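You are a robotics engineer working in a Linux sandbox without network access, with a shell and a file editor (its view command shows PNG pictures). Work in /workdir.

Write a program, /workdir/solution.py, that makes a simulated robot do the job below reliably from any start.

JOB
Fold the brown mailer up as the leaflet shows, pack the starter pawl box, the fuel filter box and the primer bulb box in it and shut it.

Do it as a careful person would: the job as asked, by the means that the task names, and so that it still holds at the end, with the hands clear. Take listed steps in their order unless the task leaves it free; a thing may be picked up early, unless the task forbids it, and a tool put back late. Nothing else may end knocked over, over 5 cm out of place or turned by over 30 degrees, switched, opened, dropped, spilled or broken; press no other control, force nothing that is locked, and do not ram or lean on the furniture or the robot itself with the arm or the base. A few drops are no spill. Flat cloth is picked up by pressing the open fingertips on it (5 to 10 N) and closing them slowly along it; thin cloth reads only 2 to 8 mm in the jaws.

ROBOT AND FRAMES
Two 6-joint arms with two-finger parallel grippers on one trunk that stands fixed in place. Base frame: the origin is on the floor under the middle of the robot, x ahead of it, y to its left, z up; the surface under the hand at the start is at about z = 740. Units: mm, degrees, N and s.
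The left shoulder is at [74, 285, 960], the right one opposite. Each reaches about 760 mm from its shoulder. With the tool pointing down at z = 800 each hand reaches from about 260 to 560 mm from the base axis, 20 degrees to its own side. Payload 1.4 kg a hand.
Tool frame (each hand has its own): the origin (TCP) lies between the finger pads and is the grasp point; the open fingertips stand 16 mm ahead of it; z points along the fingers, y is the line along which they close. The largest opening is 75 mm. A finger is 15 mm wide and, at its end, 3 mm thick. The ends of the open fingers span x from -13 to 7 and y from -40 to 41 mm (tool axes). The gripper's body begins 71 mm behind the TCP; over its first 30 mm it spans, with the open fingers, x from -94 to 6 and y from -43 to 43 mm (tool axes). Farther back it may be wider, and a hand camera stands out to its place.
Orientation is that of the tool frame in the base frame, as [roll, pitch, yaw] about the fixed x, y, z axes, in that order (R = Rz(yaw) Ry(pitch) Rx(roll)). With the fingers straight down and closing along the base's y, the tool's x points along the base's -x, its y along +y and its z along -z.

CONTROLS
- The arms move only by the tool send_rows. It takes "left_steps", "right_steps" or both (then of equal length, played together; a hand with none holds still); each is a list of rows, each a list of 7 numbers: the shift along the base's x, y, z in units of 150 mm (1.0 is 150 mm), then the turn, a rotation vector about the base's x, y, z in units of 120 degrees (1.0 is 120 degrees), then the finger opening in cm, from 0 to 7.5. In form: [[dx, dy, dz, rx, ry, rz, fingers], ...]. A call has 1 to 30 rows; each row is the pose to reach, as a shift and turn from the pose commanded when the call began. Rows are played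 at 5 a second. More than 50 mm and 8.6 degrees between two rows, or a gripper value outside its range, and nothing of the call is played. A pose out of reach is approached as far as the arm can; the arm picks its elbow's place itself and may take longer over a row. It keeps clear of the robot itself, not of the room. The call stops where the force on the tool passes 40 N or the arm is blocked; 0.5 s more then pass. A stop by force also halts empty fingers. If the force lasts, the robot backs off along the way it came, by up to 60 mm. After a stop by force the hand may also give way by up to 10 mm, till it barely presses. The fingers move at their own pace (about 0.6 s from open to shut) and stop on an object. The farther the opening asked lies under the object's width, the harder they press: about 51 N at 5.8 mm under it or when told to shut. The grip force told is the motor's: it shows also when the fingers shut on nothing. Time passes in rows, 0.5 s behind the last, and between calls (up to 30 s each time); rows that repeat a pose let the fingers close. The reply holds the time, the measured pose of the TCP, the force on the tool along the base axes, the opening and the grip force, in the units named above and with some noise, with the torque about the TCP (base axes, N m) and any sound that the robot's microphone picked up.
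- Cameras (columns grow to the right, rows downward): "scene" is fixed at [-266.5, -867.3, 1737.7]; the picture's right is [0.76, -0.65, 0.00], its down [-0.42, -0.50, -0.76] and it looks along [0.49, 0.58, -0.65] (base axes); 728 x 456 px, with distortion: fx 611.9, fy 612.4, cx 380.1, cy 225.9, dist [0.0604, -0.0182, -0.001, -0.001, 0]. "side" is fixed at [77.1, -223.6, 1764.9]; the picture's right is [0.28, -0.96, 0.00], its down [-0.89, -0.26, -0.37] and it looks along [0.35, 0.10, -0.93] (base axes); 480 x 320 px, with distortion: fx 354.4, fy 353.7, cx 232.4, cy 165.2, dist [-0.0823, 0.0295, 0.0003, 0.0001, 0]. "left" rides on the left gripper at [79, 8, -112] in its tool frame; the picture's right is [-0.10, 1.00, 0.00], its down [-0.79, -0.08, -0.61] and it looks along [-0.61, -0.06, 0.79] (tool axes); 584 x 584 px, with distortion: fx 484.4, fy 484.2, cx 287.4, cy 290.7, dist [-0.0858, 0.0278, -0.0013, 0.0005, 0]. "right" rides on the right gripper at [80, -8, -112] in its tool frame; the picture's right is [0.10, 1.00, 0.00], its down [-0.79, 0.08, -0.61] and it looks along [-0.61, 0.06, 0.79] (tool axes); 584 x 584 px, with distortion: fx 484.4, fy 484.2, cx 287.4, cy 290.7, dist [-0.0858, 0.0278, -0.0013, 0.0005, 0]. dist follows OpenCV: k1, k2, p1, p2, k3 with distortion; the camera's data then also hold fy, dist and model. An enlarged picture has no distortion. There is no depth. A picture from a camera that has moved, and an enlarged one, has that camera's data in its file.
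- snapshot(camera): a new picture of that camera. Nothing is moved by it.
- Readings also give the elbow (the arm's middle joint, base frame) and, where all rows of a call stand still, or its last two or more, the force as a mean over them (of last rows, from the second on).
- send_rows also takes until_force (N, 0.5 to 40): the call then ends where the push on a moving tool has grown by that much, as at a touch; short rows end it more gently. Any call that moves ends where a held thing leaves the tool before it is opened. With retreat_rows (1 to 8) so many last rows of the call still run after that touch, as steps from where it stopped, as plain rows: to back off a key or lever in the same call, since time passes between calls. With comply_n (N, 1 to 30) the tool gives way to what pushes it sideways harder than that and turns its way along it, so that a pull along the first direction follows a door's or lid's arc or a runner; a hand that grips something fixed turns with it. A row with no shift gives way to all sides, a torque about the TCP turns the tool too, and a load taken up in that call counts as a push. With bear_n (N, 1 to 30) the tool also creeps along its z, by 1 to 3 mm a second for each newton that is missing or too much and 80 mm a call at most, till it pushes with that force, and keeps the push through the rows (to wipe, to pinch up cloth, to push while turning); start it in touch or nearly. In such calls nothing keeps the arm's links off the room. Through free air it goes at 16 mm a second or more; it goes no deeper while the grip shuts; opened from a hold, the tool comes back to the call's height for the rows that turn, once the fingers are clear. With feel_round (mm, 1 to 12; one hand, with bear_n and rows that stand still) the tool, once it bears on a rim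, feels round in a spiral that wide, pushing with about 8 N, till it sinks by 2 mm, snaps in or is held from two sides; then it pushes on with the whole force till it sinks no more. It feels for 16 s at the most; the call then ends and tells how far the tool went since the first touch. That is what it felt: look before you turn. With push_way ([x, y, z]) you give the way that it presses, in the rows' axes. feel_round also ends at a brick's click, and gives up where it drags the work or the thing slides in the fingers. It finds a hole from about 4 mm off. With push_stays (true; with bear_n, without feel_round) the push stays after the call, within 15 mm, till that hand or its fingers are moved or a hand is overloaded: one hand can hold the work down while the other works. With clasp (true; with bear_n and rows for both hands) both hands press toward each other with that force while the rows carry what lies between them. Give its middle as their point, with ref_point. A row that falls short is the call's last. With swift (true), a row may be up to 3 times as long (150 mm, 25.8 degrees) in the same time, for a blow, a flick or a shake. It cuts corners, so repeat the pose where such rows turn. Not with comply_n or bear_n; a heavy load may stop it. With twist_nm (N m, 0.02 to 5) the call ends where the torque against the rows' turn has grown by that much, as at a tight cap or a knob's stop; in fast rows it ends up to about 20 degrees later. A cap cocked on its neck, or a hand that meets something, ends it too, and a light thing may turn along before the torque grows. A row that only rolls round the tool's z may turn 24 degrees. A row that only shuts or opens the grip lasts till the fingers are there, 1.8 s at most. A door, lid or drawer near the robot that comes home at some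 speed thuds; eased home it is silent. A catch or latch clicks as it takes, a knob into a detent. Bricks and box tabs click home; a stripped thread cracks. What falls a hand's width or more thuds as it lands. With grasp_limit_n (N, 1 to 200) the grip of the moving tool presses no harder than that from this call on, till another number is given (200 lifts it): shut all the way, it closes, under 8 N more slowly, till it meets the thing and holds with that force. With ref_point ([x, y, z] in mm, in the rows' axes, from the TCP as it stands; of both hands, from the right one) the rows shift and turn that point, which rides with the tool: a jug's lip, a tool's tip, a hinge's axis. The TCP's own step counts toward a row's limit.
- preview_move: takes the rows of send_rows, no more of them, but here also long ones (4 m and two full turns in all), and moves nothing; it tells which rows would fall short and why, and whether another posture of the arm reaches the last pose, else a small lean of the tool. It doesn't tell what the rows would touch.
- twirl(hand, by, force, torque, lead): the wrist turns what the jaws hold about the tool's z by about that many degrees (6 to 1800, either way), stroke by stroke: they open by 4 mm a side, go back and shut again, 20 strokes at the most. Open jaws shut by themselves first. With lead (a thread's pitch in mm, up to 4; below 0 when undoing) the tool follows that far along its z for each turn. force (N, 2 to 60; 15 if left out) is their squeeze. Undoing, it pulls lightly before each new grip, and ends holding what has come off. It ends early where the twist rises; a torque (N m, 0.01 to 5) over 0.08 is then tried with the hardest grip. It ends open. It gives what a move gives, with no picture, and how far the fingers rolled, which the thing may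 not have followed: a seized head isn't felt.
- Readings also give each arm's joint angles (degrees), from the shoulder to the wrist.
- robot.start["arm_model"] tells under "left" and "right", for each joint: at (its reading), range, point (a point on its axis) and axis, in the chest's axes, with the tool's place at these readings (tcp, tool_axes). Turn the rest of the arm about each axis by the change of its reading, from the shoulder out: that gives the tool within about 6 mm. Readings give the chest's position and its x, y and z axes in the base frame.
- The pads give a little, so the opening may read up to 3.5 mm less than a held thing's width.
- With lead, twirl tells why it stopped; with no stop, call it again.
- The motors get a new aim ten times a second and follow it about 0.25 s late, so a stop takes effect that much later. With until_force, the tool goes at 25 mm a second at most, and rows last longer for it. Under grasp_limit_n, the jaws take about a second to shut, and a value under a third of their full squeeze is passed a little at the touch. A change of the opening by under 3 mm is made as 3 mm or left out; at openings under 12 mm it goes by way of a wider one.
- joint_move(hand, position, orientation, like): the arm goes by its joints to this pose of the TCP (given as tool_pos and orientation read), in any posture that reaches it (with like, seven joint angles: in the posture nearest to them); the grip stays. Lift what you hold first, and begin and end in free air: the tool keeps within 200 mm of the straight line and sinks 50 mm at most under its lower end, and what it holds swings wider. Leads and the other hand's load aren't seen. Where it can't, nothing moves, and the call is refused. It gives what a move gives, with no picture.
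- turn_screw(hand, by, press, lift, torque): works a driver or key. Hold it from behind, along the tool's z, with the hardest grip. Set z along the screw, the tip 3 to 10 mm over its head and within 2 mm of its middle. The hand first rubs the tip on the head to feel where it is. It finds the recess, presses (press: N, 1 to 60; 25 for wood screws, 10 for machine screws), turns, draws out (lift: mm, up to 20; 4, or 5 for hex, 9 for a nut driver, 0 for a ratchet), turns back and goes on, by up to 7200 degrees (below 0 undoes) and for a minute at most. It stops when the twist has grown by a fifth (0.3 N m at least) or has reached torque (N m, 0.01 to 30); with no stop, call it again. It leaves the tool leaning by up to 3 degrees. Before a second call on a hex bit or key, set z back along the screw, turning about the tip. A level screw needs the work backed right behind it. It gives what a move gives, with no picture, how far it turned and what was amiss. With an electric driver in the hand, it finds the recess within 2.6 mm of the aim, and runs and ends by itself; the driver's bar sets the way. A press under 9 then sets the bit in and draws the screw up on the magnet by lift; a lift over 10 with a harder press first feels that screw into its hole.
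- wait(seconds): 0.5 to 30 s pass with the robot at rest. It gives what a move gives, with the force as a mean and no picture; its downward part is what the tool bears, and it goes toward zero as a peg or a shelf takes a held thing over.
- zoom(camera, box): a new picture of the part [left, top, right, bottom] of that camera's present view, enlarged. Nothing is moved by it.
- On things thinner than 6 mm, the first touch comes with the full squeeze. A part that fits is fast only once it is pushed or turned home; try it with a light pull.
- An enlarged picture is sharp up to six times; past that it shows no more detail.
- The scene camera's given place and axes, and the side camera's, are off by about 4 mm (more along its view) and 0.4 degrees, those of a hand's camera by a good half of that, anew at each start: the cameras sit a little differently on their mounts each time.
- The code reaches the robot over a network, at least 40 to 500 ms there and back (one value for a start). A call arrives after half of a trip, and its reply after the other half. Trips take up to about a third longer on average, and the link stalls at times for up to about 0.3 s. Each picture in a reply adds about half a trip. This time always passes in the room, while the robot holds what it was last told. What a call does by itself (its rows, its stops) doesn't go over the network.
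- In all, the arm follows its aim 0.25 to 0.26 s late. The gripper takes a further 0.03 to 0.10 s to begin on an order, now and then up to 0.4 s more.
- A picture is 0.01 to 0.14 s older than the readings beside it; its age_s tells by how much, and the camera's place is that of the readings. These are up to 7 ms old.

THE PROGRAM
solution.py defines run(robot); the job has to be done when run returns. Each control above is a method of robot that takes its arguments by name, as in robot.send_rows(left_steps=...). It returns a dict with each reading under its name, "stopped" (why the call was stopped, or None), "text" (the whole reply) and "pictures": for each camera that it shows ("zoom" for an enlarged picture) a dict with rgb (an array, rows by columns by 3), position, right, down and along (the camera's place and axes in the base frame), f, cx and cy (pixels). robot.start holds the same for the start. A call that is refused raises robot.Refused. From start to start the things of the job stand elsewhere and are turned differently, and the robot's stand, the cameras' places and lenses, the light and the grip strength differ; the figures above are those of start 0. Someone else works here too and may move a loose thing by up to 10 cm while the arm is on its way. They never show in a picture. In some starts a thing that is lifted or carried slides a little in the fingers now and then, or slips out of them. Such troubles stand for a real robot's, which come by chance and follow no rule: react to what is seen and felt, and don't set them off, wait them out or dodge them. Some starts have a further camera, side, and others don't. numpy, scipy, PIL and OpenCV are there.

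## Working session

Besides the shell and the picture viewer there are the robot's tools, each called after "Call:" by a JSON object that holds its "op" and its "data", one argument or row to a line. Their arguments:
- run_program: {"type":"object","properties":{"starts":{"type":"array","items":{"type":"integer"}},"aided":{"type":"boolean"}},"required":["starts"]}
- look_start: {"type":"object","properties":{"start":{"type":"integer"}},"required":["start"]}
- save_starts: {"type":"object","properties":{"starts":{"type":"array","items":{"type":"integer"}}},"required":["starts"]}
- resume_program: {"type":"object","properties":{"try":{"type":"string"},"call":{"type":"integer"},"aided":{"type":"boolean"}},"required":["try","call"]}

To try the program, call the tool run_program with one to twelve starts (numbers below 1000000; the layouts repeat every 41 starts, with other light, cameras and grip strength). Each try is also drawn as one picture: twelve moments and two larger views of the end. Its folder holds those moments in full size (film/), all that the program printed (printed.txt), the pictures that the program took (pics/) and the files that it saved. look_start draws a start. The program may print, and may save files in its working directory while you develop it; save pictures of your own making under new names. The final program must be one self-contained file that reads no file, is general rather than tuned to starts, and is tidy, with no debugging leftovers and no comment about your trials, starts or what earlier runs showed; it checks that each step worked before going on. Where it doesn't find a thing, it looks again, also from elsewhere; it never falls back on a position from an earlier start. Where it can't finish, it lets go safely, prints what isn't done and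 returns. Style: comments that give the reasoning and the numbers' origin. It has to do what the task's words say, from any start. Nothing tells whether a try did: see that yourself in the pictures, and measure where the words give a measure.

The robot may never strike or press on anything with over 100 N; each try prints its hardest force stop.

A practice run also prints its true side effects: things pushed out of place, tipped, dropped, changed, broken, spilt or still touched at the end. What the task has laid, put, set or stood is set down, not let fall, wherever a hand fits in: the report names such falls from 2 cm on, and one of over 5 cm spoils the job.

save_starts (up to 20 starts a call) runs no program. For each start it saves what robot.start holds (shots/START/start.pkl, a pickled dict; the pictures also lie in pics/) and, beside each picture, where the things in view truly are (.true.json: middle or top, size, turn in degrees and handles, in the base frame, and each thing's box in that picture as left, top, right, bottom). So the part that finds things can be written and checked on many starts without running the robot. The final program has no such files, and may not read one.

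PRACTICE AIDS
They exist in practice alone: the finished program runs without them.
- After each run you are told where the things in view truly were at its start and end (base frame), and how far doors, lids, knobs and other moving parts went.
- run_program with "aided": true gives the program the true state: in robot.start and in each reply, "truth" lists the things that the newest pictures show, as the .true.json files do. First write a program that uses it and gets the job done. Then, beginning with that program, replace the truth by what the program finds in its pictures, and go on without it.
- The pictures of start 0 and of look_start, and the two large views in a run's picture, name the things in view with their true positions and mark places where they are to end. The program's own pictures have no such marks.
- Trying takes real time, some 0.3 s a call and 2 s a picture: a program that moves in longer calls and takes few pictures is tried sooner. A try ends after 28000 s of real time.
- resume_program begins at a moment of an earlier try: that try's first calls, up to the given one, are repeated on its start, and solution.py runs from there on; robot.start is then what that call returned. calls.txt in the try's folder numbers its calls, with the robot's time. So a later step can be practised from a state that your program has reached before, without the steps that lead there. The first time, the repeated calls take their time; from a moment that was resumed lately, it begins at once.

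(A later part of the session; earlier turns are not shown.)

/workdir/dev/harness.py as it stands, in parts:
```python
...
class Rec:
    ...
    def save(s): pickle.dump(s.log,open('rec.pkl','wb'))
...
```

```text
truly, parts that move: brown mailer left back ear turns from 90 (shut) to 0 (open) degrees: 0 at the start, -21.7 to 151.5 on the way, 89.5 at the end; brown mailer left lid wing turns from 90 (shut) to 0 (open) degrees: 0 at the start, 0 to 165.8 on the way, 89 at the end; brown mailer back wall turns from 90 (shut) to 0 (open) degrees: -0 at the start, -0 to 145.5 on the way, 90.9 at the end; brown mailer lid turns from 90 (shut) to 0 (open) degrees: -0 at the start, -14.8 to 91.5 on the way, 91.5 at the end; brown mailer left outer wall turns from 90 (shut) to 0 (open) degrees: -0 at the start, -0 to 90.4 on the way, 89.6 at the end; brown mailer left wall top turns from 90 (shut) to 0 (open) degrees: 0 at the start, 0 to 99.2 on the way, 92.9 at the end; brown mailer left inner wall turns from 90 (shut) to 0 (open) degrees: 0 at the start, 0 to 107.9 on the way, 86.4 at the end; brown mailer tuck flap turns from 90 (shut) to 0 (open) degrees: -0 at the start, -1.4 to 125.4 on the way, 88.1 at the end
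The mailer is folded, packed and shut.

start 133: the program ran to its end; ended at 1099 s after 553 calls; force stops 0; side effects: none; picture: runs/102_start133/film.png
truly, at the start (base frame, mm): brown mailer middle [510.0, 74.0, 741.0], turned 70.0 degrees; starter pawl box middle [399.0, 372.0, 751.0], turned -46.0 degrees; brown mailer inside top [507.0, 76.0, 743.0], turned 70.0 degrees; fuel filter box middle [286.0, 340.0, 752.0], turned -58.0 degrees; primer bulb box middle [257.0, -258.0, 750.0], turned -77.0 degrees; brown mailer right lid wing middle [383.0, 237.0, 741.0], turned to 0.0 degrees (shut 90.0, open 0.0); brown mailer left lid wing middle [309.0, 30.0, 741.0], turned to 0.0 degrees (shut 90.0, open 0.0); brown mailer tuck flap middle [268.0, 161.0, 741.0], turned to -0.0 degrees (shut 90.0, open 0.0); brown mailer left back ear middle [388.0, -9.0, 741.0], turned to 0.0 degrees (shut 90.0, open 0.0); brown mailer lid middle [346.0, 133.0, 741.0], turned to -0.0 degrees (shut 90.0, open 0.0); brown mailer right back ear middle [469.0, 217.0, 741.0], turned to 0.0 degrees (shut 90.0, open 0.0); brown mailer back wall middle [427.0, 104.0, 741.0], turned to -0.0 degrees (shut 90.0, open 0.0); brown mailer left inner wall middle [443.0, -113.0, 741.0], turned to 0.0 degrees (shut 90.0, open 0.0); brown mailer left wall top middle [455.0, -81.0, 741.0], turned to 0.0 degrees (shut 90.0, open 0.0); brown mailer left outer wall middle [467.0, -48.0, 741.0], turned to -0.0 degrees (shut 90.0, open 0.0); brown mailer right outer wall middle [554.0, 197.0, 741.0], turned to -0.0 degrees (shut 90.0, open 0.0)
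truly, at the end (base frame, mm): brown mailer middle [383.0, -1.0, 741.0], turned -91.0 degrees; starter pawl box middle [389.0, 57.0, 754.0], turned -1.0 degrees; brown mailer inside top [387.0, -1.0, 743.0], turned -91.0 degrees; fuel filter box middle [390.0, 10.0, 755.0], turned -1.0 degrees; primer bulb box middle [391.0, -54.0, 753.0], turned 0.0 degrees; brown mailer right wall top middle [382.0, -96.0, 804.0], turned to 93.7 degrees (shut 90.0, open 0.0); brown mailer left wall top middle [385.0, 94.0, 804.0], turned to 93.6 degrees (shut 90.0, open 0.0); brown mailer right lid wing middle [383.0, -88.0, 779.0], turned to 89.0 degrees (shut 90.0, open 0.0); brown mailer right outer wall middle [381.0, -99.0, 773.0], turned to 89.6 degrees (shut 90.0, open 0.0); brown mailer left lid wing middle [386.0, 86.0, 779.0], turned to 89.4 degrees (shut 90.0, open 0.0); brown mailer left outer wall middle [385.0, 98.0, 773.0], turned to 89.6 degrees (shut 90.0, open 0.0); brown mailer left front ear middle [353.0, 95.0, 772.0], turned to 89.5 degrees (shut 90.0, open 0.0); brown mailer right front ear middle [350.0, -96.0, 772.0], turned to 89.5 degrees (shut 90.0, open 0.0); brown mailer right inner wall middle [382.0, -92.0, 773.0], turned to 85.7 degrees (shut 90.0, open 0.0); brown mailer left inner wall middle [384.0, 90.0, 773.0], turned to 85.8 degrees (shut 90.0, open 0.0); brown mailer left back ear middle [415.0, 94.0, 771.0], turned to 89.5 degrees (shut 90.0, open 0.0)
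truly, parts that move: brown mailer right lid wing turns from 90 (shut) to 0 (open) degrees: 0 at the start, -0.6 to 165.9 on the way, 89 at the end; brown mailer left lid wing turns from 90 (shut) to 0 (open) degrees: 0 at the start, -0.4 to 167.5 on the way, 89.4 at the end; brown mailer tuck flap turns from 90 (shut) to 0 (open) degrees: -0 at the start, -1.4 to 123.5 on the way, 88.1 at the end; brown mailer left back ear turns from 90 (shut) to 0 (open) degrees: 0 at the start, -27.8 to 154.1 on the way, 89.5 at the end; brown mailer lid turns from 90 (shut) to 0 (open) degrees: -0 at the start, -15.5 to 91.5 on the way, 91.5 at the end; brown mailer right back ear turns from 90 (shut) to 0 (open) degrees: 0 at the start, -27.8 to 151.1 on the way, 89.5 at the end; brown mailer back wall turns from 90 (shut) to 0 (open) degrees: -0 at the start, -0.1 to 147.9 on the way, 90.9 at the end; brown mailer left inner wall turns from 90 (shut) to 0 (open) degrees: 0 at the start, 0 to 108.1 on the way, 85.8 at the end
The mailer is folded, packed and shut.
```

```bash
cd /workdir && python3 - <<'EOF'
import glob
from PIL import Image, ImageDraw
ds=sorted(glob.glob('runs/102_start*'),key=lambda d:int(d.split('start')[1]))
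W=250
for name,pick in (('end',lambda L,R:(L[-1],R[-1])),('in',lambda L,R:(L[-3],R[-3]))):
    im=Image.new('RGB',(W*6,W*4))
    for i,d in enumerate(ds):
        L=sorted(glob.glob(d+'/pics/*_left.png')); R=sorted(glob.glob(d+'/pics/*_right.png'))
        for k,f in enumerate(pick(L,R)):
            p=Image.open(f).convert('RGB').crop((100,110,480,490)).resize((W,W),Image.LANCZOS)
            ImageDraw.Draw(p).text((4,4),d.split('start')[1],fill=(255,255,0))
            im.paste(p,((i%3*2+k)*W,i//3*W))
    im.save(f'/tmp/m_{name}.png')
EOF
```

```text
(no output)
```

View /tmp/m_end.png

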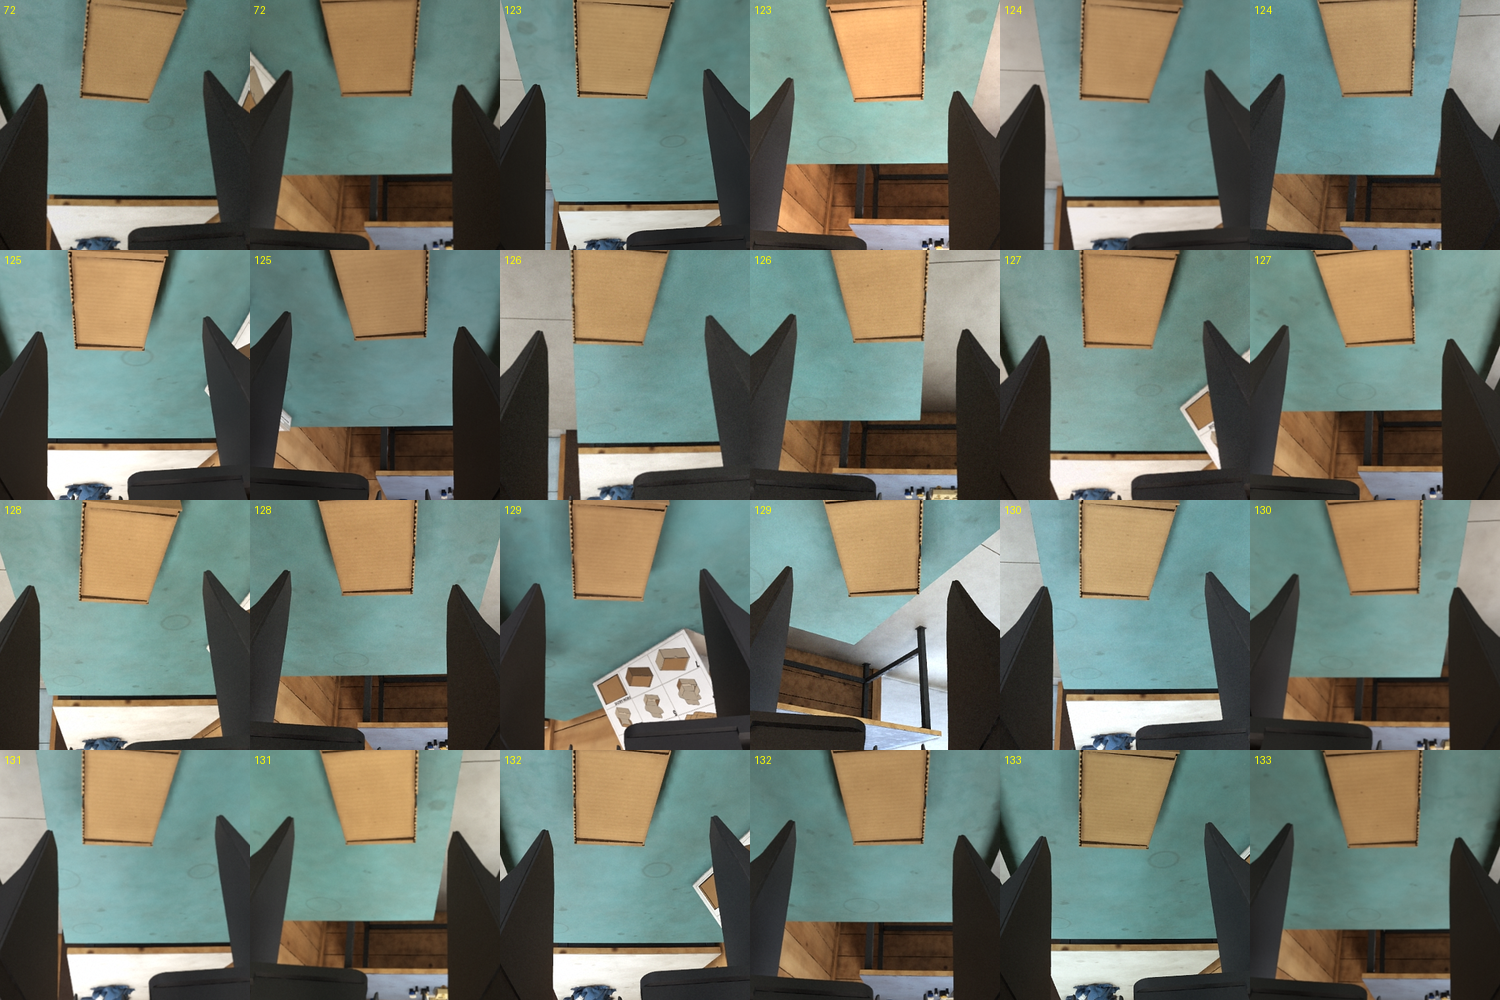

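View /tmp/m_in.png

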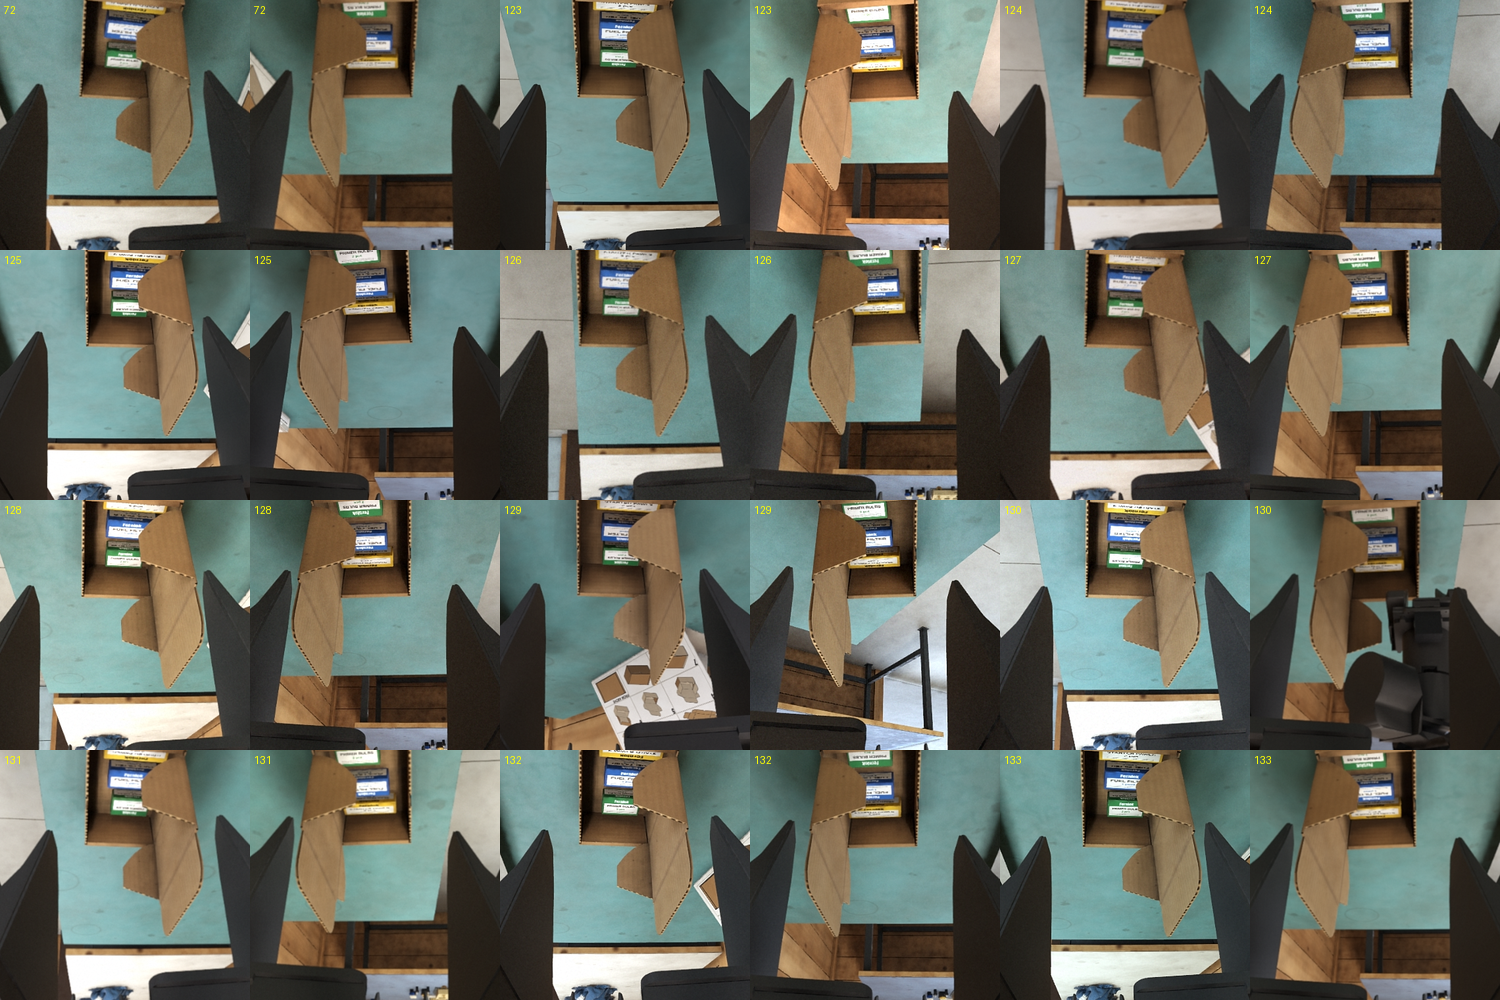

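```bash
cd /workdir && cmp solution.py bak/solution_v3.py; grep -nE "self\.(note|log)|open\(|pickle|truth|imwrite|TODO|trial|earlier run" solution.py; python3 -m pyflakes solution.py 2>&1 | head; grep -n "print(" solution.py; grep -n -B22 -A3 "did not follow" solution.py | cut -c1-170
```

```text
python3.13: No module named pyflakes
2275:                print(f"While {what}: {trouble}.")
2285:            print("Not done:", "; ".join(what for what, _ in stages[k:]))
2287:    print("The mailer is folded, packed and shut.")
1408-        merit = 1000 * counts - abs(np.linalg.norm(apart[:, :, 0], axis=2) - 250) - off_middle
1409-        pair = np.unravel_index(merit.argmax(), merit.shape)
1410-        count = counts[pair]
1411-        if count < 2:
1412-            raise Trouble("the blank is out of reach")
1413-        ways = {name: tracks[k, :count] for name, k in zip(HANDS, pair)}
1414-        for name in HANDS:
1415-            self.travel(name, Step(ways[name][0] + 40 * UP, axes[name], POKE))
1416-        rig.move(**{name: [Step(way[0]), Step(way[0], push=-7 * UP)] for name, way in ways.items()}, speed=12, pause=1)
1417-        rig.move(**{name: [Step(b, push=3.5 * unit(b - a + 1e-3) - 7 * UP) for a, b in zip(way, way[1:])]
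1418-                    for name, way in ways.items()}, speed=12, pause=1)
1419-        self.mailer = stages[count - 1]
1420-        rig.move(**{name: [Step(way[-1]), Step(way[-1] + 50 * UP)] for name, way in ways.items()})
1421-
1422-    def lay_across(self):
1423-        for _ in range(6):
1424-            self.clear_boxes()
1425-            self.observe()
1426-            m = self.mailer
1427-            if np.hypot(m.x - self.stage.x, m.y - self.stage.y) < 30 and self.wall_ease(m) > 12:
1428-                return
1429-            self.drag(self.route(m, self.stage)[0])
1430:        raise Trouble("the blank did not follow the fingers")
1431-
1432-    # ------------------------------------------------------------ basic moves on the card
1433-
```

Call:
{"op": "run_program", "data": {
  "starts": [134,135,136,137,138,139,140,141,142,143,144,145]
}}

```text
start 134: the program ran to its end; ended at 996 s after 570 calls; force stops 0; side effects: none; picture: runs/103_start134/film.png
truly, at the start (base frame, mm): brown mailer middle [428.0, -149.0, 741.0], turned -49.0 degrees; starter pawl box middle [504.0, 232.0, 751.0], turned -22.0 degrees; brown mailer inside top [431.0, -146.0, 743.0], turned -49.0 degrees; fuel filter box middle [690.0, 108.0, 752.0], turned 56.0 degrees; primer bulb box middle [656.0, -369.0, 750.0], turned 124.0 degrees; brown mailer front wall middle [362.0, -206.0, 741.0], turned to 0.0 degrees (shut 90.0, open 0.0); brown mailer left front ear middle [284.0, -115.0, 741.0], turned to -0.0 degrees (shut 90.0, open 0.0); brown mailer right front ear middle [441.0, -296.0, 741.0], turned to -0.0 degrees (shut 90.0, open 0.0); brown mailer left outer wall middle [343.0, -50.0, 741.0], turned to -0.0 degrees (shut 90.0, open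 0.0); brown mailer right outer wall middle [513.0, -247.0, 741.0], turned to -0.0 degrees (shut 90.0, open 0.0); brown mailer left wall top middle [320.0, -24.0, 741.0], turned to 0.0 degrees (shut 90.0, open 0.0); brown mailer back wall middle [495.0, -91.0, 741.0], turned to -0.0 degrees (shut 90.0, open 0.0); brown mailer right wall top middle [536.0, -273.0, 741.0], turned to 0.0 degrees (shut 90.0, open 0.0); brown mailer left inner wall middle [298.0, 2.0, 741.0], turned to 0.0 degrees (shut 90.0, open 0.0); brown mailer left back ear middle [415.0, -1.0, 741.0], turned to 0.0 degrees (shut 90.0, open 0.0); brown mailer right back ear middle [572.0, -183.0, 741.0], turned to 0.0 degrees (shut 90.0, open 0.0)
truly, at the end (base frame, mm): brown mailer middle [401.0, 1.0, 741.0], turned -88.0 degrees; starter pawl box middle [404.0, 59.0, 754.0], turned 2.0 degrees; brown mailer inside top [405.0, 1.0, 743.0], turned -88.0 degrees; fuel filter box middle [411.0, 11.0, 755.0], turned 2.0 degrees; primer bulb box middle [408.0, -54.0, 753.0], turned -178.0 degrees; brown mailer left wall top middle [397.0, 96.0, 804.0], turned to 93.6 degrees (shut 90.0, open 0.0); brown mailer right wall top middle [404.0, -94.0, 805.0], turned to 90.2 degrees (shut 90.0, open 0.0); brown mailer left lid wing middle [399.0, 88.0, 779.0], turned to 89.2 degrees (shut 90.0, open 0.0); brown mailer left outer wall middle [397.0, 99.0, 773.0], turned to 89.6 degrees (shut 90.0, open 0.0); brown mailer left front ear middle [366.0, 95.0, 772.0], turned to 89.5 degrees (shut 90.0, open 0.0); brown mailer right lid wing middle [405.0, -86.0, 779.0], turned to 89.2 degrees (shut 90.0, open 0.0); brown mailer left inner wall middle [397.0, 92.0, 773.0], turned to 85.8 degrees (shut 90.0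, open 0.0); brown mailer right outer wall middle [404.0, -98.0, 773.0], turned to 89.6 degrees (shut 90.0, open 0.0); brown mailer right inner wall middle [404.0, -91.0, 774.0], turned to 89.2 degrees (shut 90.0, open 0.0); brown mailer left back ear middle [428.0, 97.0, 771.0], turned to 89.5 degrees (shut 90.0, open 0.0); brown mailer right back ear middle [435.0, -93.0, 771.0], turned to 89.5 degrees (shut 90.0, open 0.0)
truly, parts that move: brown mailer front wall turns from 90 (shut) to 0 (open) degrees: 0 at the start, 0 to 147.6 on the way, 89.3 at the end; brown mailer left front ear turns from 90 (shut) to 0 (open) degrees: -0 at the start, -27 to 167.3 on the way, 89.5 at the end; brown mailer right front ear turns from 90 (shut) to 0 (open) degrees: -0 at the start, -27 to 168.7 on the way, 89.5 at the end; brown mailer left outer wall turns from 90 (shut) to 0 (open) degrees: -0 at the start, -0 to 90.4 on the way, 89.6 at the end; brown mailer right outer wall turns from 90 (shut) to 0 (open) degrees: -0 at the start, -0 to 90.4 on the way, 89.6 at the end; brown mailer left wall top turns from 90 (shut) to 0 (open) degrees: 0 at the start, 0 to 99.3 on the way, 93.6 at the end; brown mailer back wall turns from 90 (shut) to 0 (open) degrees: -0 at the start, -0 to 144.8 on the way, 91 at the end; brown mailer right wall top turns from 90 (shut) to 0 (open) degrees: 0 at the start, 0 to 96 on the way, 90.2 at the end
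The mailer is folded, packed and shut.

start 135: the program ran to its end; ended at 1045 s after 548 calls; force stops 0; side effects: none; picture: runs/103_start135/film.png
truly, at the start (base frame, mm): brown mailer middle [382.0, -94.0, 741.0], turned -35.0 degrees; starter pawl box middle [292.0, 168.0, 751.0], turned -72.0 degrees; brown mailer inside top [384.0, -91.0, 743.0], turned -35.0 degrees; fuel filter box middle [390.0, 296.0, 752.0], turned 65.0 degrees; primer bulb box middle [468.0, -318.0, 750.0], turned 77.0 degrees; brown mailer left back ear middle [334.0, 46.0, 741.0], turned to 0.0 degrees (shut 90.0, open 0.0); brown mailer left lid wing middle [392.0, 113.0, 741.0], turned to 0.0 degrees (shut 90.0, open 0.0); brown mailer left wall top middle [247.0, 1.0, 741.0], turned to 0.0 degrees (shut 90.0, open 0.0); brown mailer left inner wall middle [219.0, 20.0, 741.0], turned to 0.0 degrees (shut 90.0, open 0.0); brown mailer left outer wall middle [276.0, -19.0, 741.0], turned to -0.0 degrees (shut 90.0, open 0.0); brown mailer front wall middle [332.0, -166.0, 741.0], turned to 0.0 degrees (shut 90.0, open 0.0); brown mailer left front ear middle [234.0, -96.0, 741.0], turned to -0.0 degrees (shut 90.0, open 0.0); brown mailer back wall middle [433.0, -22.0, 741.0], turned to -0.0 degrees (shut 90.0, open 0.0); brown mailer lid middle [482.0, 49.0, 741.0], turned to -0.0 degrees (shut 90.0, open 0.0); brown mailer right front ear middle [431.0, -234.0, 741.0], turned to -0.0 degrees (shut 90.0, open 0.0); brown mailer tuck flap middle [530.0, 117.0, 741.0], turned to -0.0 degrees (shut 90.0, open 0.0)
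truly, at the end (base frame, mm): brown mailer middle [378.0, -3.0, 741.0], turned -90.0 degrees; starter pawl box middle [386.0, 55.0, 754.0], turned -1.0 degrees; brown mailer inside top [382.0, -3.0, 743.0], turned -90.0 degrees; fuel filter box middle [385.0, 8.0, 755.0], turned -1.0 degrees; primer bulb box middle [387.0, -56.0, 753.0], turned 180.0 degrees; brown mailer right wall top middle [378.0, -98.0, 804.0], turned to 90.7 degrees (shut 90.0, open 0.0); brown mailer left wall top middle [379.0, 92.0, 804.0], turned to 93.3 degrees (shut 90.0, open 0.0); brown mailer right lid wing middle [379.0, -90.0, 779.0], turned to 89.1 degrees (shut 90.0, open 0.0); brown mailer right outer wall middle [378.0, -101.0, 773.0], turned to 89.6 degrees (shut 90.0, open 0.0); brown mailer left lid wing middle [380.0, 85.0, 779.0], turned to 89.0 degrees (shut 90.0, open 0.0); brown mailer left outer wall middle [379.0, 96.0, 773.0], turned to 89.6 degrees (shut 90.0, open 0.0); brown mailer right inner wall middle [378.0, -94.0, 773.0], turned to 88.7 degrees (shut 90.0, open 0.0); brown mailer left front ear middle [347.0, 92.0, 772.0], turned to 89.5 degrees (shut 90.0, open 0.0); brown mailer left inner wall middle [379.0, 89.0, 773.0], turned to 86.0 degrees (shut 90.0, open 0.0); brown mailer right back ear middle [409.0, -98.0, 771.0], turned to 89.5 degrees (shut 90.0, open 0.0); brown mailer left back ear middle [410.0, 92.0, 771.0], turned to 89.5 degrees (shut 90.0, open 0.0)
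truly, parts that move: brown mailer left back ear turns from 90 (shut) to 0 (open) degrees: 0 at the start, -25.6 to 153.9 on the way, 89.5 at the end; brown mailer left lid wing turns from 90 (shut) to 0 (open) degrees: 0 at the start, 0 to 167 on the way, 89 at the end; brown mailer left wall top turns from 90 (shut) to 0 (open) degrees: 0 at the start, 0 to 99.2 on the way, 93.3 at the end; brown mailer left inner wall turns from 90 (shut) to 0 (open) degrees: 0 at the start, 0 to 107.8 on the way, 86 at the end; brown mailer left outer wall turns from 90 (shut) to 0 (open) degrees: -0 at the start, -0 to 90.4 on the way, 89.6 at the end; brown mailer front wall turns from 90 (shut) to 0 (open) degrees: 0 at the start, 0 to 149 on the way, 89.3 at the end; brown mailer left front ear turns from 90 (shut) to 0 (open) degrees: -0 at the start, -30.1 to 166.9 on the way, 89.5 at the end; brown mailer back wall turns from 90 (shut) to 0 (open) degrees: -0 at the start, -0 to 147 on the way, 90.9 at the end
The mailer is folded, packed and shut.

start 136: the program ran to its end; ended at 1035 s after 553 calls; force stops 0; side effects: none; picture: runs/103_start136/film.png
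truly, at the start (base frame, mm): brown mailer middle [468.0, -19.0, 741.0], turned 152.0 degrees; starter pawl box middle [395.0, 284.0, 751.0], turned -44.0 degrees; brown mailer inside top [466.0, -23.0, 743.0], turned 152.0 degrees; fuel filter box middle [686.0, 136.0, 752.0], turned 36.0 degrees; primer bulb box middle [471.0, -382.0, 750.0], turned 39.0 degrees; brown mailer right lid wing middle [288.0, -121.0, 741.0], turned to 0.0 degrees (shut 90.0, open 0.0); brown mailer right front ear middle [404.0, 114.0, 741.0], turned to -0.0 degrees (shut 90.0, open 0.0); brown mailer right back ear middle [322.0, -39.0, 741.0], turned to 0.0 degrees (shut 90.0, open 0.0); brown mailer lid middle [385.0, -173.0, 741.0], turned to -0.0 degrees (shut 90.0, open 0.0); brown mailer back wall middle [426.0, -97.0, 741.0], turned to -0.0 degrees (shut 90.0, open 0.0); brown mailer right inner wall middle [293.0, 75.0, 741.0], turned to -0.0 degrees (shut 90.0, open 0.0); brown mailer right wall top middle [323.0, 59.0, 741.0], turned to -0.0 degrees (shut 90.0, open 0.0); brown mailer right outer wall middle [354.0, 42.0, 741.0], turned to -0.0 degrees (shut 90.0, open 0.0); brown mailer tuck flap middle [346.0, -246.0, 741.0], turned to -0.0 degrees (shut 90.0, open 0.0); brown mailer front wall middle [510.0, 58.0, 741.0], turned to 0.0 degrees (shut 90.0, open 0.0); brown mailer left lid wing middle [482.0, -226.0, 741.0], turned to 0.0 degrees (shut 90.0, open 0.0)
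truly, at the end (base frame, mm): brown mailer middle [390.0, -3.0, 741.0], turned -88.0 degrees; brown mailer inside top [394.0, -3.0, 743.0], turned -88.0 degrees; fuel filter box middle [401.0, 9.0, 755.0], turned 2.0 degrees; primer bulb box middle [402.0, -55.0, 753.0], turned 2.0 degrees; brown mailer right wall top middle [394.0, -98.0, 805.0], turned to 86.3 degrees (shut 90.0, open 0.0); brown mailer left wall top middle [386.0, 92.0, 805.0], turned to 89.1 degrees (shut 90.0, open 0.0); brown mailer right lid wing middle [395.0, -90.0, 779.0], turned to 89.1 degrees (shut 90.0, open 0.0); brown mailer right outer wall middle [394.0, -102.0, 773.0], turned to 89.6 degrees (shut 90.0, open 0.0); brown mailer right front ear middle [362.0, -100.0, 772.0], turned to 89.5 degrees (shut 90.0, open 0.0); brown mailer right inner wall middle [394.0, -95.0, 774.0], turned to 93.1 degrees (shut 90.0, open 0.0); brown mailer left lid wing middle [388.0, 84.0, 779.0], turned to 89.1 degrees (shut 90.0, open 0.0); brown mailer left outer wall middle [386.0, 95.0, 773.0], turned to 89.6 degrees (shut 90.0, open 0.0); brown mailer left inner wall middle [386.0, 88.0, 774.0], turned to 90.3 degrees (shut 90.0, open 0.0); brown mailer left front ear middle [355.0, 91.0, 772.0], turned to 89.5 degrees (shut 90.0, open 0.0); brown mailer right back ear middle [425.0, -97.0, 771.0], turned to 89.5 degrees (shut 90.0, open 0.0); brown mailer left back ear middle [417.0, 93.0, 771.0], turned to 89.5 degrees (shut 90.0, open 0.0)
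truly, parts that move: brown mailer right lid wing turns from 90 (shut) to 0 (open) degrees: 0 at the start, 0 to 167.2 on the way, 89.1 at the end; brown mailer right front ear turns from 90 (shut) to 0 (open) degrees: -0 at the start, -9 to 166.3 on the way, 89.5 at the end; brown mailer right back ear turns from 90 (shut) to 0 (open) degrees: 0 at the start, -27.1 to 150.3 on the way, 89.5 at the end; brown mailer lid turns from 90 (shut) to 0 (open) degrees: -0 at the start, -12.8 to 91.3 on the way, 91.3 at the end; brown mailer back wall turns from 90 (shut) to 0 (open) degrees: -0 at the start, -0 to 147.3 on the way, 91.1 at the end; brown mailer right inner wall turns from 90 (shut) to 0 (open) degrees: -0 at the start, -0 to 110.1 on the way, 93.1 at the end; brown mailer right wall top turns from 90 (shut) to 0 (open) degrees: -0 at the start, -0 to 98.4 on the way, 86.3 at the end; brown mailer right outer wall turns from 90 (shut) to 0 (open) degrees: -0 at the start, -0 to 90.4 on the way, 89.6 at the end
The mailer is folded, packed and shut.

start 137: the program ran to its end; ended at 1053 s after 560 calls; force stops 0; side effects: none; picture: runs/103_start137/film.png
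truly, at the start (base frame, mm): brown mailer middle [367.0, -37.0, 741.0], turned -107.0 degrees; starter pawl box middle [370.0, 252.0, 751.0], turned -119.0 degrees; brown mailer inside top [371.0, -39.0, 743.0], turned -107.0 degrees; fuel filter box middle [599.0, 109.0, 752.0], turned 109.0 degrees; primer bulb box middle [275.0, -325.0, 750.0], turned 48.0 degrees; brown mailer left front ear middle [319.0, 103.0, 741.0], turned to -0.0 degrees (shut 90.0, open 0.0); brown mailer left outer wall middle [405.0, 87.0, 741.0], turned to -0.0 degrees (shut 90.0, open 0.0); brown mailer left wall top middle [415.0, 120.0, 741.0], turned to 0.0 degrees (shut 90.0, open 0.0); brown mailer left inner wall middle [425.0, 153.0, 741.0], turned to 0.0 degrees (shut 90.0, open 0.0); brown mailer front wall middle [283.0, -12.0, 741.0], turned to 0.0 degrees (shut 90.0, open 0.0); brown mailer right outer wall middle [329.0, -162.0, 741.0], turned to -0.0 degrees (shut 90.0, open 0.0); brown mailer right front ear middle [249.0, -127.0, 741.0], turned to -0.0 degrees (shut 90.0, open 0.0); brown mailer right wall top middle [319.0, -195.0, 741.0], turned to 0.0 degrees (shut 90.0, open 0.0); brown mailer right inner wall middle [309.0, -228.0, 741.0], turned to 0.0 degrees (shut 90.0, open 0.0); brown mailer right back ear middle [415.0, -177.0, 741.0], turned to 0.0 degrees (shut 90.0, open 0.0); brown mailer left back ear middle [485.0, 52.0, 741.0], turned to 0.0 degrees (shut 90.0, open 0.0)
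truly, at the end (base frame, mm): brown mailer middle [395.0, -8.0, 741.0], turned -91.0 degrees; starter pawl box middle [407.0, 51.0, 754.0], turned 178.0 degrees; brown mailer inside top [399.0, -8.0, 743.0], turned -91.0 degrees; primer bulb box middle [404.0, -60.0, 753.0], turned -1.0 degrees; brown mailer right wall top middle [393.0, -103.0, 804.0], turned to 92.6 degrees (shut 90.0, open 0.0); brown mailer left wall top middle [397.0, 88.0, 805.0], turned to 86.6 degrees (shut 90.0, open 0.0); brown mailer right lid wing middle [394.0, -95.0, 779.0], turned to 89.0 degrees (shut 90.0, open 0.0); brown mailer right outer wall middle [393.0, -106.0, 773.0], turned to 89.6 degrees (shut 90.0, open 0.0); brown mailer left lid wing middle [398.0, 80.0, 779.0], turned to 89.1 degrees (shut 90.0, open 0.0); brown mailer left outer wall middle [397.0, 91.0, 773.0], turned to 89.6 degrees (shut 90.0, open 0.0); brown mailer right front ear middle [361.0, -102.0, 772.0], turned to 89.5 degrees (shut 90.0, open 0.0); brown mailer left front ear middle [366.0, 88.0, 772.0], turned to 89.5 degrees (shut 90.0, open 0.0); brown mailer right inner wall middle [393.0, -99.0, 773.0], turned to 86.8 degrees (shut 90.0, open 0.0); brown mailer left inner wall middle [397.0, 84.0, 774.0], turned to 92.7 degrees (shut 90.0, open 0.0); brown mailer left back ear middle [428.0, 87.0, 771.0], turned to 89.5 degrees (shut 90.0, open 0.0); brown mailer lid middle [395.0, -8.0, 802.0], turned to 91.3 degrees (shut 90.0, open 0.0)
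truly, parts that move: brown mailer left front ear turns from 90 (shut) to 0 (open) degrees: -0 at the start, -27.8 to 165.4 on the way, 89.5 at the end; brown mailer left outer wall turns from 90 (shut) to 0 (open) degrees: -0 at the start, -0 to 90.4 on the way, 89.6 at the end; brown mailer left wall top turns from 90 (shut) to 0 (open) degrees: 0 at the start, 0 to 99.3 on the way, 86.6 at the end; brown mailer left inner wall turns from 90 (shut) to 0 (open) degrees: 0 at the start, 0 to 111.2 on the way, 92.7 at the end; brown mailer front wall turns from 90 (shut) to 0 (open) degrees: 0 at the start, 0 to 148 on the way, 89.3 at the end; brown mailer right outer wall turns from 90 (shut) to 0 (open) degrees: -0 at the start, -0 to 90.4 on the way, 89.6 at the end; brown mailer right front ear turns from 90 (shut) to 0 (open) degrees: -0 at the start, -27.8 to 171 on the way, 89.5 at the end; brown mailer right wall top turns from 90 (shut) to 0 (open) degrees: 0 at the start, 0 to 97.8 on the way, 92.6 at the end
The mailer is folded, packed and shut.

start 138: the program ran to its end; ended at 1052 s after 574 calls; force stops 0; side effects: none; picture: runs/103_start138/film.png
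truly, at the start (base frame, mm): brown mailer middle [431.0, -254.0, 741.0], turned 39.0 degrees; starter pawl box middle [351.0, 125.0, 751.0], turned -63.0 degrees; brown mailer inside top [428.0, -251.0, 743.0], turned 39.0 degrees; fuel filter box middle [488.0, 141.0, 752.0], turned 70.0 degrees; primer bulb box middle [435.0, -601.0, 750.0], turned -74.0 degrees; brown mailer left outer wall middle [329.0, -335.0, 741.0], turned to -0.0 degrees (shut 90.0, open 0.0); brown mailer left wall top middle [302.0, -357.0, 741.0], turned to 0.0 degrees (shut 90.0, open 0.0); brown mailer left back ear middle [283.0, -261.0, 741.0], turned to 0.0 degrees (shut 90.0, open 0.0); brown mailer tuck flap middle [270.0, -53.0, 741.0], turned to -0.0 degrees (shut 90.0, open 0.0); brown mailer left inner wall middle [275.0, -378.0, 741.0], turned to 0.0 degrees (shut 90.0, open 0.0); brown mailer left front ear middle [391.0, -396.0, 741.0], turned to -0.0 degrees (shut 90.0, open 0.0); brown mailer left lid wing middle [236.0, -186.0, 741.0], turned to 0.0 degrees (shut 90.0, open 0.0); brown mailer lid middle [322.0, -117.0, 741.0], turned to -0.0 degrees (shut 90.0, open 0.0); brown mailer back wall middle [376.0, -185.0, 741.0], turned to -0.0 degrees (shut 90.0, open 0.0); brown mailer right lid wing middle [408.0, -48.0, 741.0], turned to 0.0 degrees (shut 90.0, open 0.0); brown mailer front wall middle [485.0, -322.0, 741.0], turned to 0.0 degrees (shut 90.0, open 0.0)
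truly, at the end (base frame, mm): brown mailer middle [378.0, 0.0, 741.0], turned -90.0 degrees; starter pawl box middle [385.0, 59.0, 754.0], turned 0.0 degrees; brown mailer inside top [382.0, 0.0, 743.0], turned -90.0 degrees; fuel filter box middle [387.0, 12.0, 755.0], turned 179.0 degrees; primer bulb box middle [386.0, -52.0, 753.0], turned -1.0 degrees; brown mailer left wall top middle [379.0, 95.0, 805.0], turned to 89.8 degrees (shut 90.0, open 0.0); brown mailer right wall top middle [377.0, -96.0, 804.0], turned to 93.6 degrees (shut 90.0, open 0.0); brown mailer left lid wing middle [380.0, 87.0, 779.0], turned to 89.1 degrees (shut 90.0, open 0.0); brown mailer left outer wall middle [379.0, 98.0, 773.0], turned to 89.6 degrees (shut 90.0, open 0.0); brown mailer right lid wing middle [378.0, -88.0, 779.0], turned to 89.0 degrees (shut 90.0, open 0.0); brown mailer right outer wall middle [377.0, -99.0, 773.0], turned to 89.6 degrees (shut 90.0, open 0.0); brown mailer left front ear middle [347.0, 95.0, 772.0], turned to 89.5 degrees (shut 90.0, open 0.0); brown mailer left inner wall middle [379.0, 91.0, 774.0], turned to 89.6 degrees (shut 90.0, open 0.0); brown mailer right front ear middle [345.0, -95.0, 772.0], turned to 89.5 degrees (shut 90.0, open 0.0); brown mailer right inner wall middle [377.0, -92.0, 773.0], turned to 85.7 degrees (shut 90.0, open 0.0); brown mailer left back ear middle [409.0, 95.0, 771.0], turned to 89.5 degrees (shut 90.0, open 0.0)
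truly, parts that move: brown mailer left outer wall turns from 90 (shut) to 0 (open) degrees: -0 at the start, -0 to 90.4 on the way, 89.6 at the end; brown mailer left wall top turns from 90 (shut) to 0 (open) degrees: 0 at the start, 0 to 99.2 on the way, 89.8 at the end; brown mailer left back ear turns from 90 (shut) to 0 (open) degrees: 0 at the start, -24.8 to 155.5 on the way, 89.5 at the end; brown mailer tuck flap turns from 90 (shut) to 0 (open) degrees: -0 at the start, -1.4 to 130.5 on the way, 88.3 at the end; brown mailer left inner wall turns from 90 (shut) to 0 (open) degrees: 0 at the start, 0 to 108.1 on the way, 89.6 at the end; brown mailer left front ear turns from 90 (shut) to 0 (open) degrees: -0 at the start, -27.8 to 167.2 on the way, 89.5 at the end; brown mailer left lid wing turns from 90 (shut) to 0 (open) degrees: 0 at the start, 0 to 165.5 on the way, 89.1 at the end; brown mailer lid turns from 90 (shut) to 0 (open) degrees: -0 at the start, -14.9 to 91.3 on the way, 91.3 at the end
The mailer is folded, packed and shut.

start 139: the program ran to its end; ended at 928 s after 556 calls; force stops 0; side effects: none; picture: runs/103_start139/film.png
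truly, at the start (base frame, mm): brown mailer middle [407.0, 54.0, 741.0], turned -63.0 degrees; starter pawl box middle [263.0, 379.0, 751.0], turned 56.0 degrees; brown mailer inside top [411.0, 56.0, 743.0], turned -63.0 degrees; fuel filter box middle [509.0, 362.0, 752.0], turned -143.0 degrees; primer bulb box middle [317.0, -345.0, 750.0], turned -48.0 degrees; brown mailer left inner wall middle [317.0, 232.0, 741.0], turned to 0.0 degrees (shut 90.0, open 0.0); brown mailer front wall middle [329.0, 14.0, 741.0], turned to 0.0 degrees (shut 90.0, open 0.0); brown mailer left wall top middle [332.0, 201.0, 741.0], turned to 0.0 degrees (shut 90.0, open 0.0); brown mailer right front ear middle [384.0, -92.0, 741.0], turned to -0.0 degrees (shut 90.0, open 0.0); brown mailer left outer wall middle [348.0, 170.0, 741.0], turned to -0.0 degrees (shut 90.0, open 0.0); brown mailer left back ear middle [430.0, 200.0, 741.0], turned to 0.0 degrees (shut 90.0, open 0.0); brown mailer left front ear middle [275.0, 122.0, 741.0], turned to -0.0 degrees (shut 90.0, open 0.0); brown mailer left lid wing middle [513.0, 232.0, 741.0], turned to 0.0 degrees (shut 90.0, open 0.0); brown mailer right outer wall middle [466.0, -62.0, 741.0], turned to -0.0 degrees (shut 90.0, open 0.0); brown mailer right wall top middle [482.0, -93.0, 741.0], turned to 0.0 degrees (shut 90.0, open 0.0); brown mailer right inner wall middle [498.0, -123.0, 741.0], turned to 0.0 degrees (shut 90.0, open 0.0)
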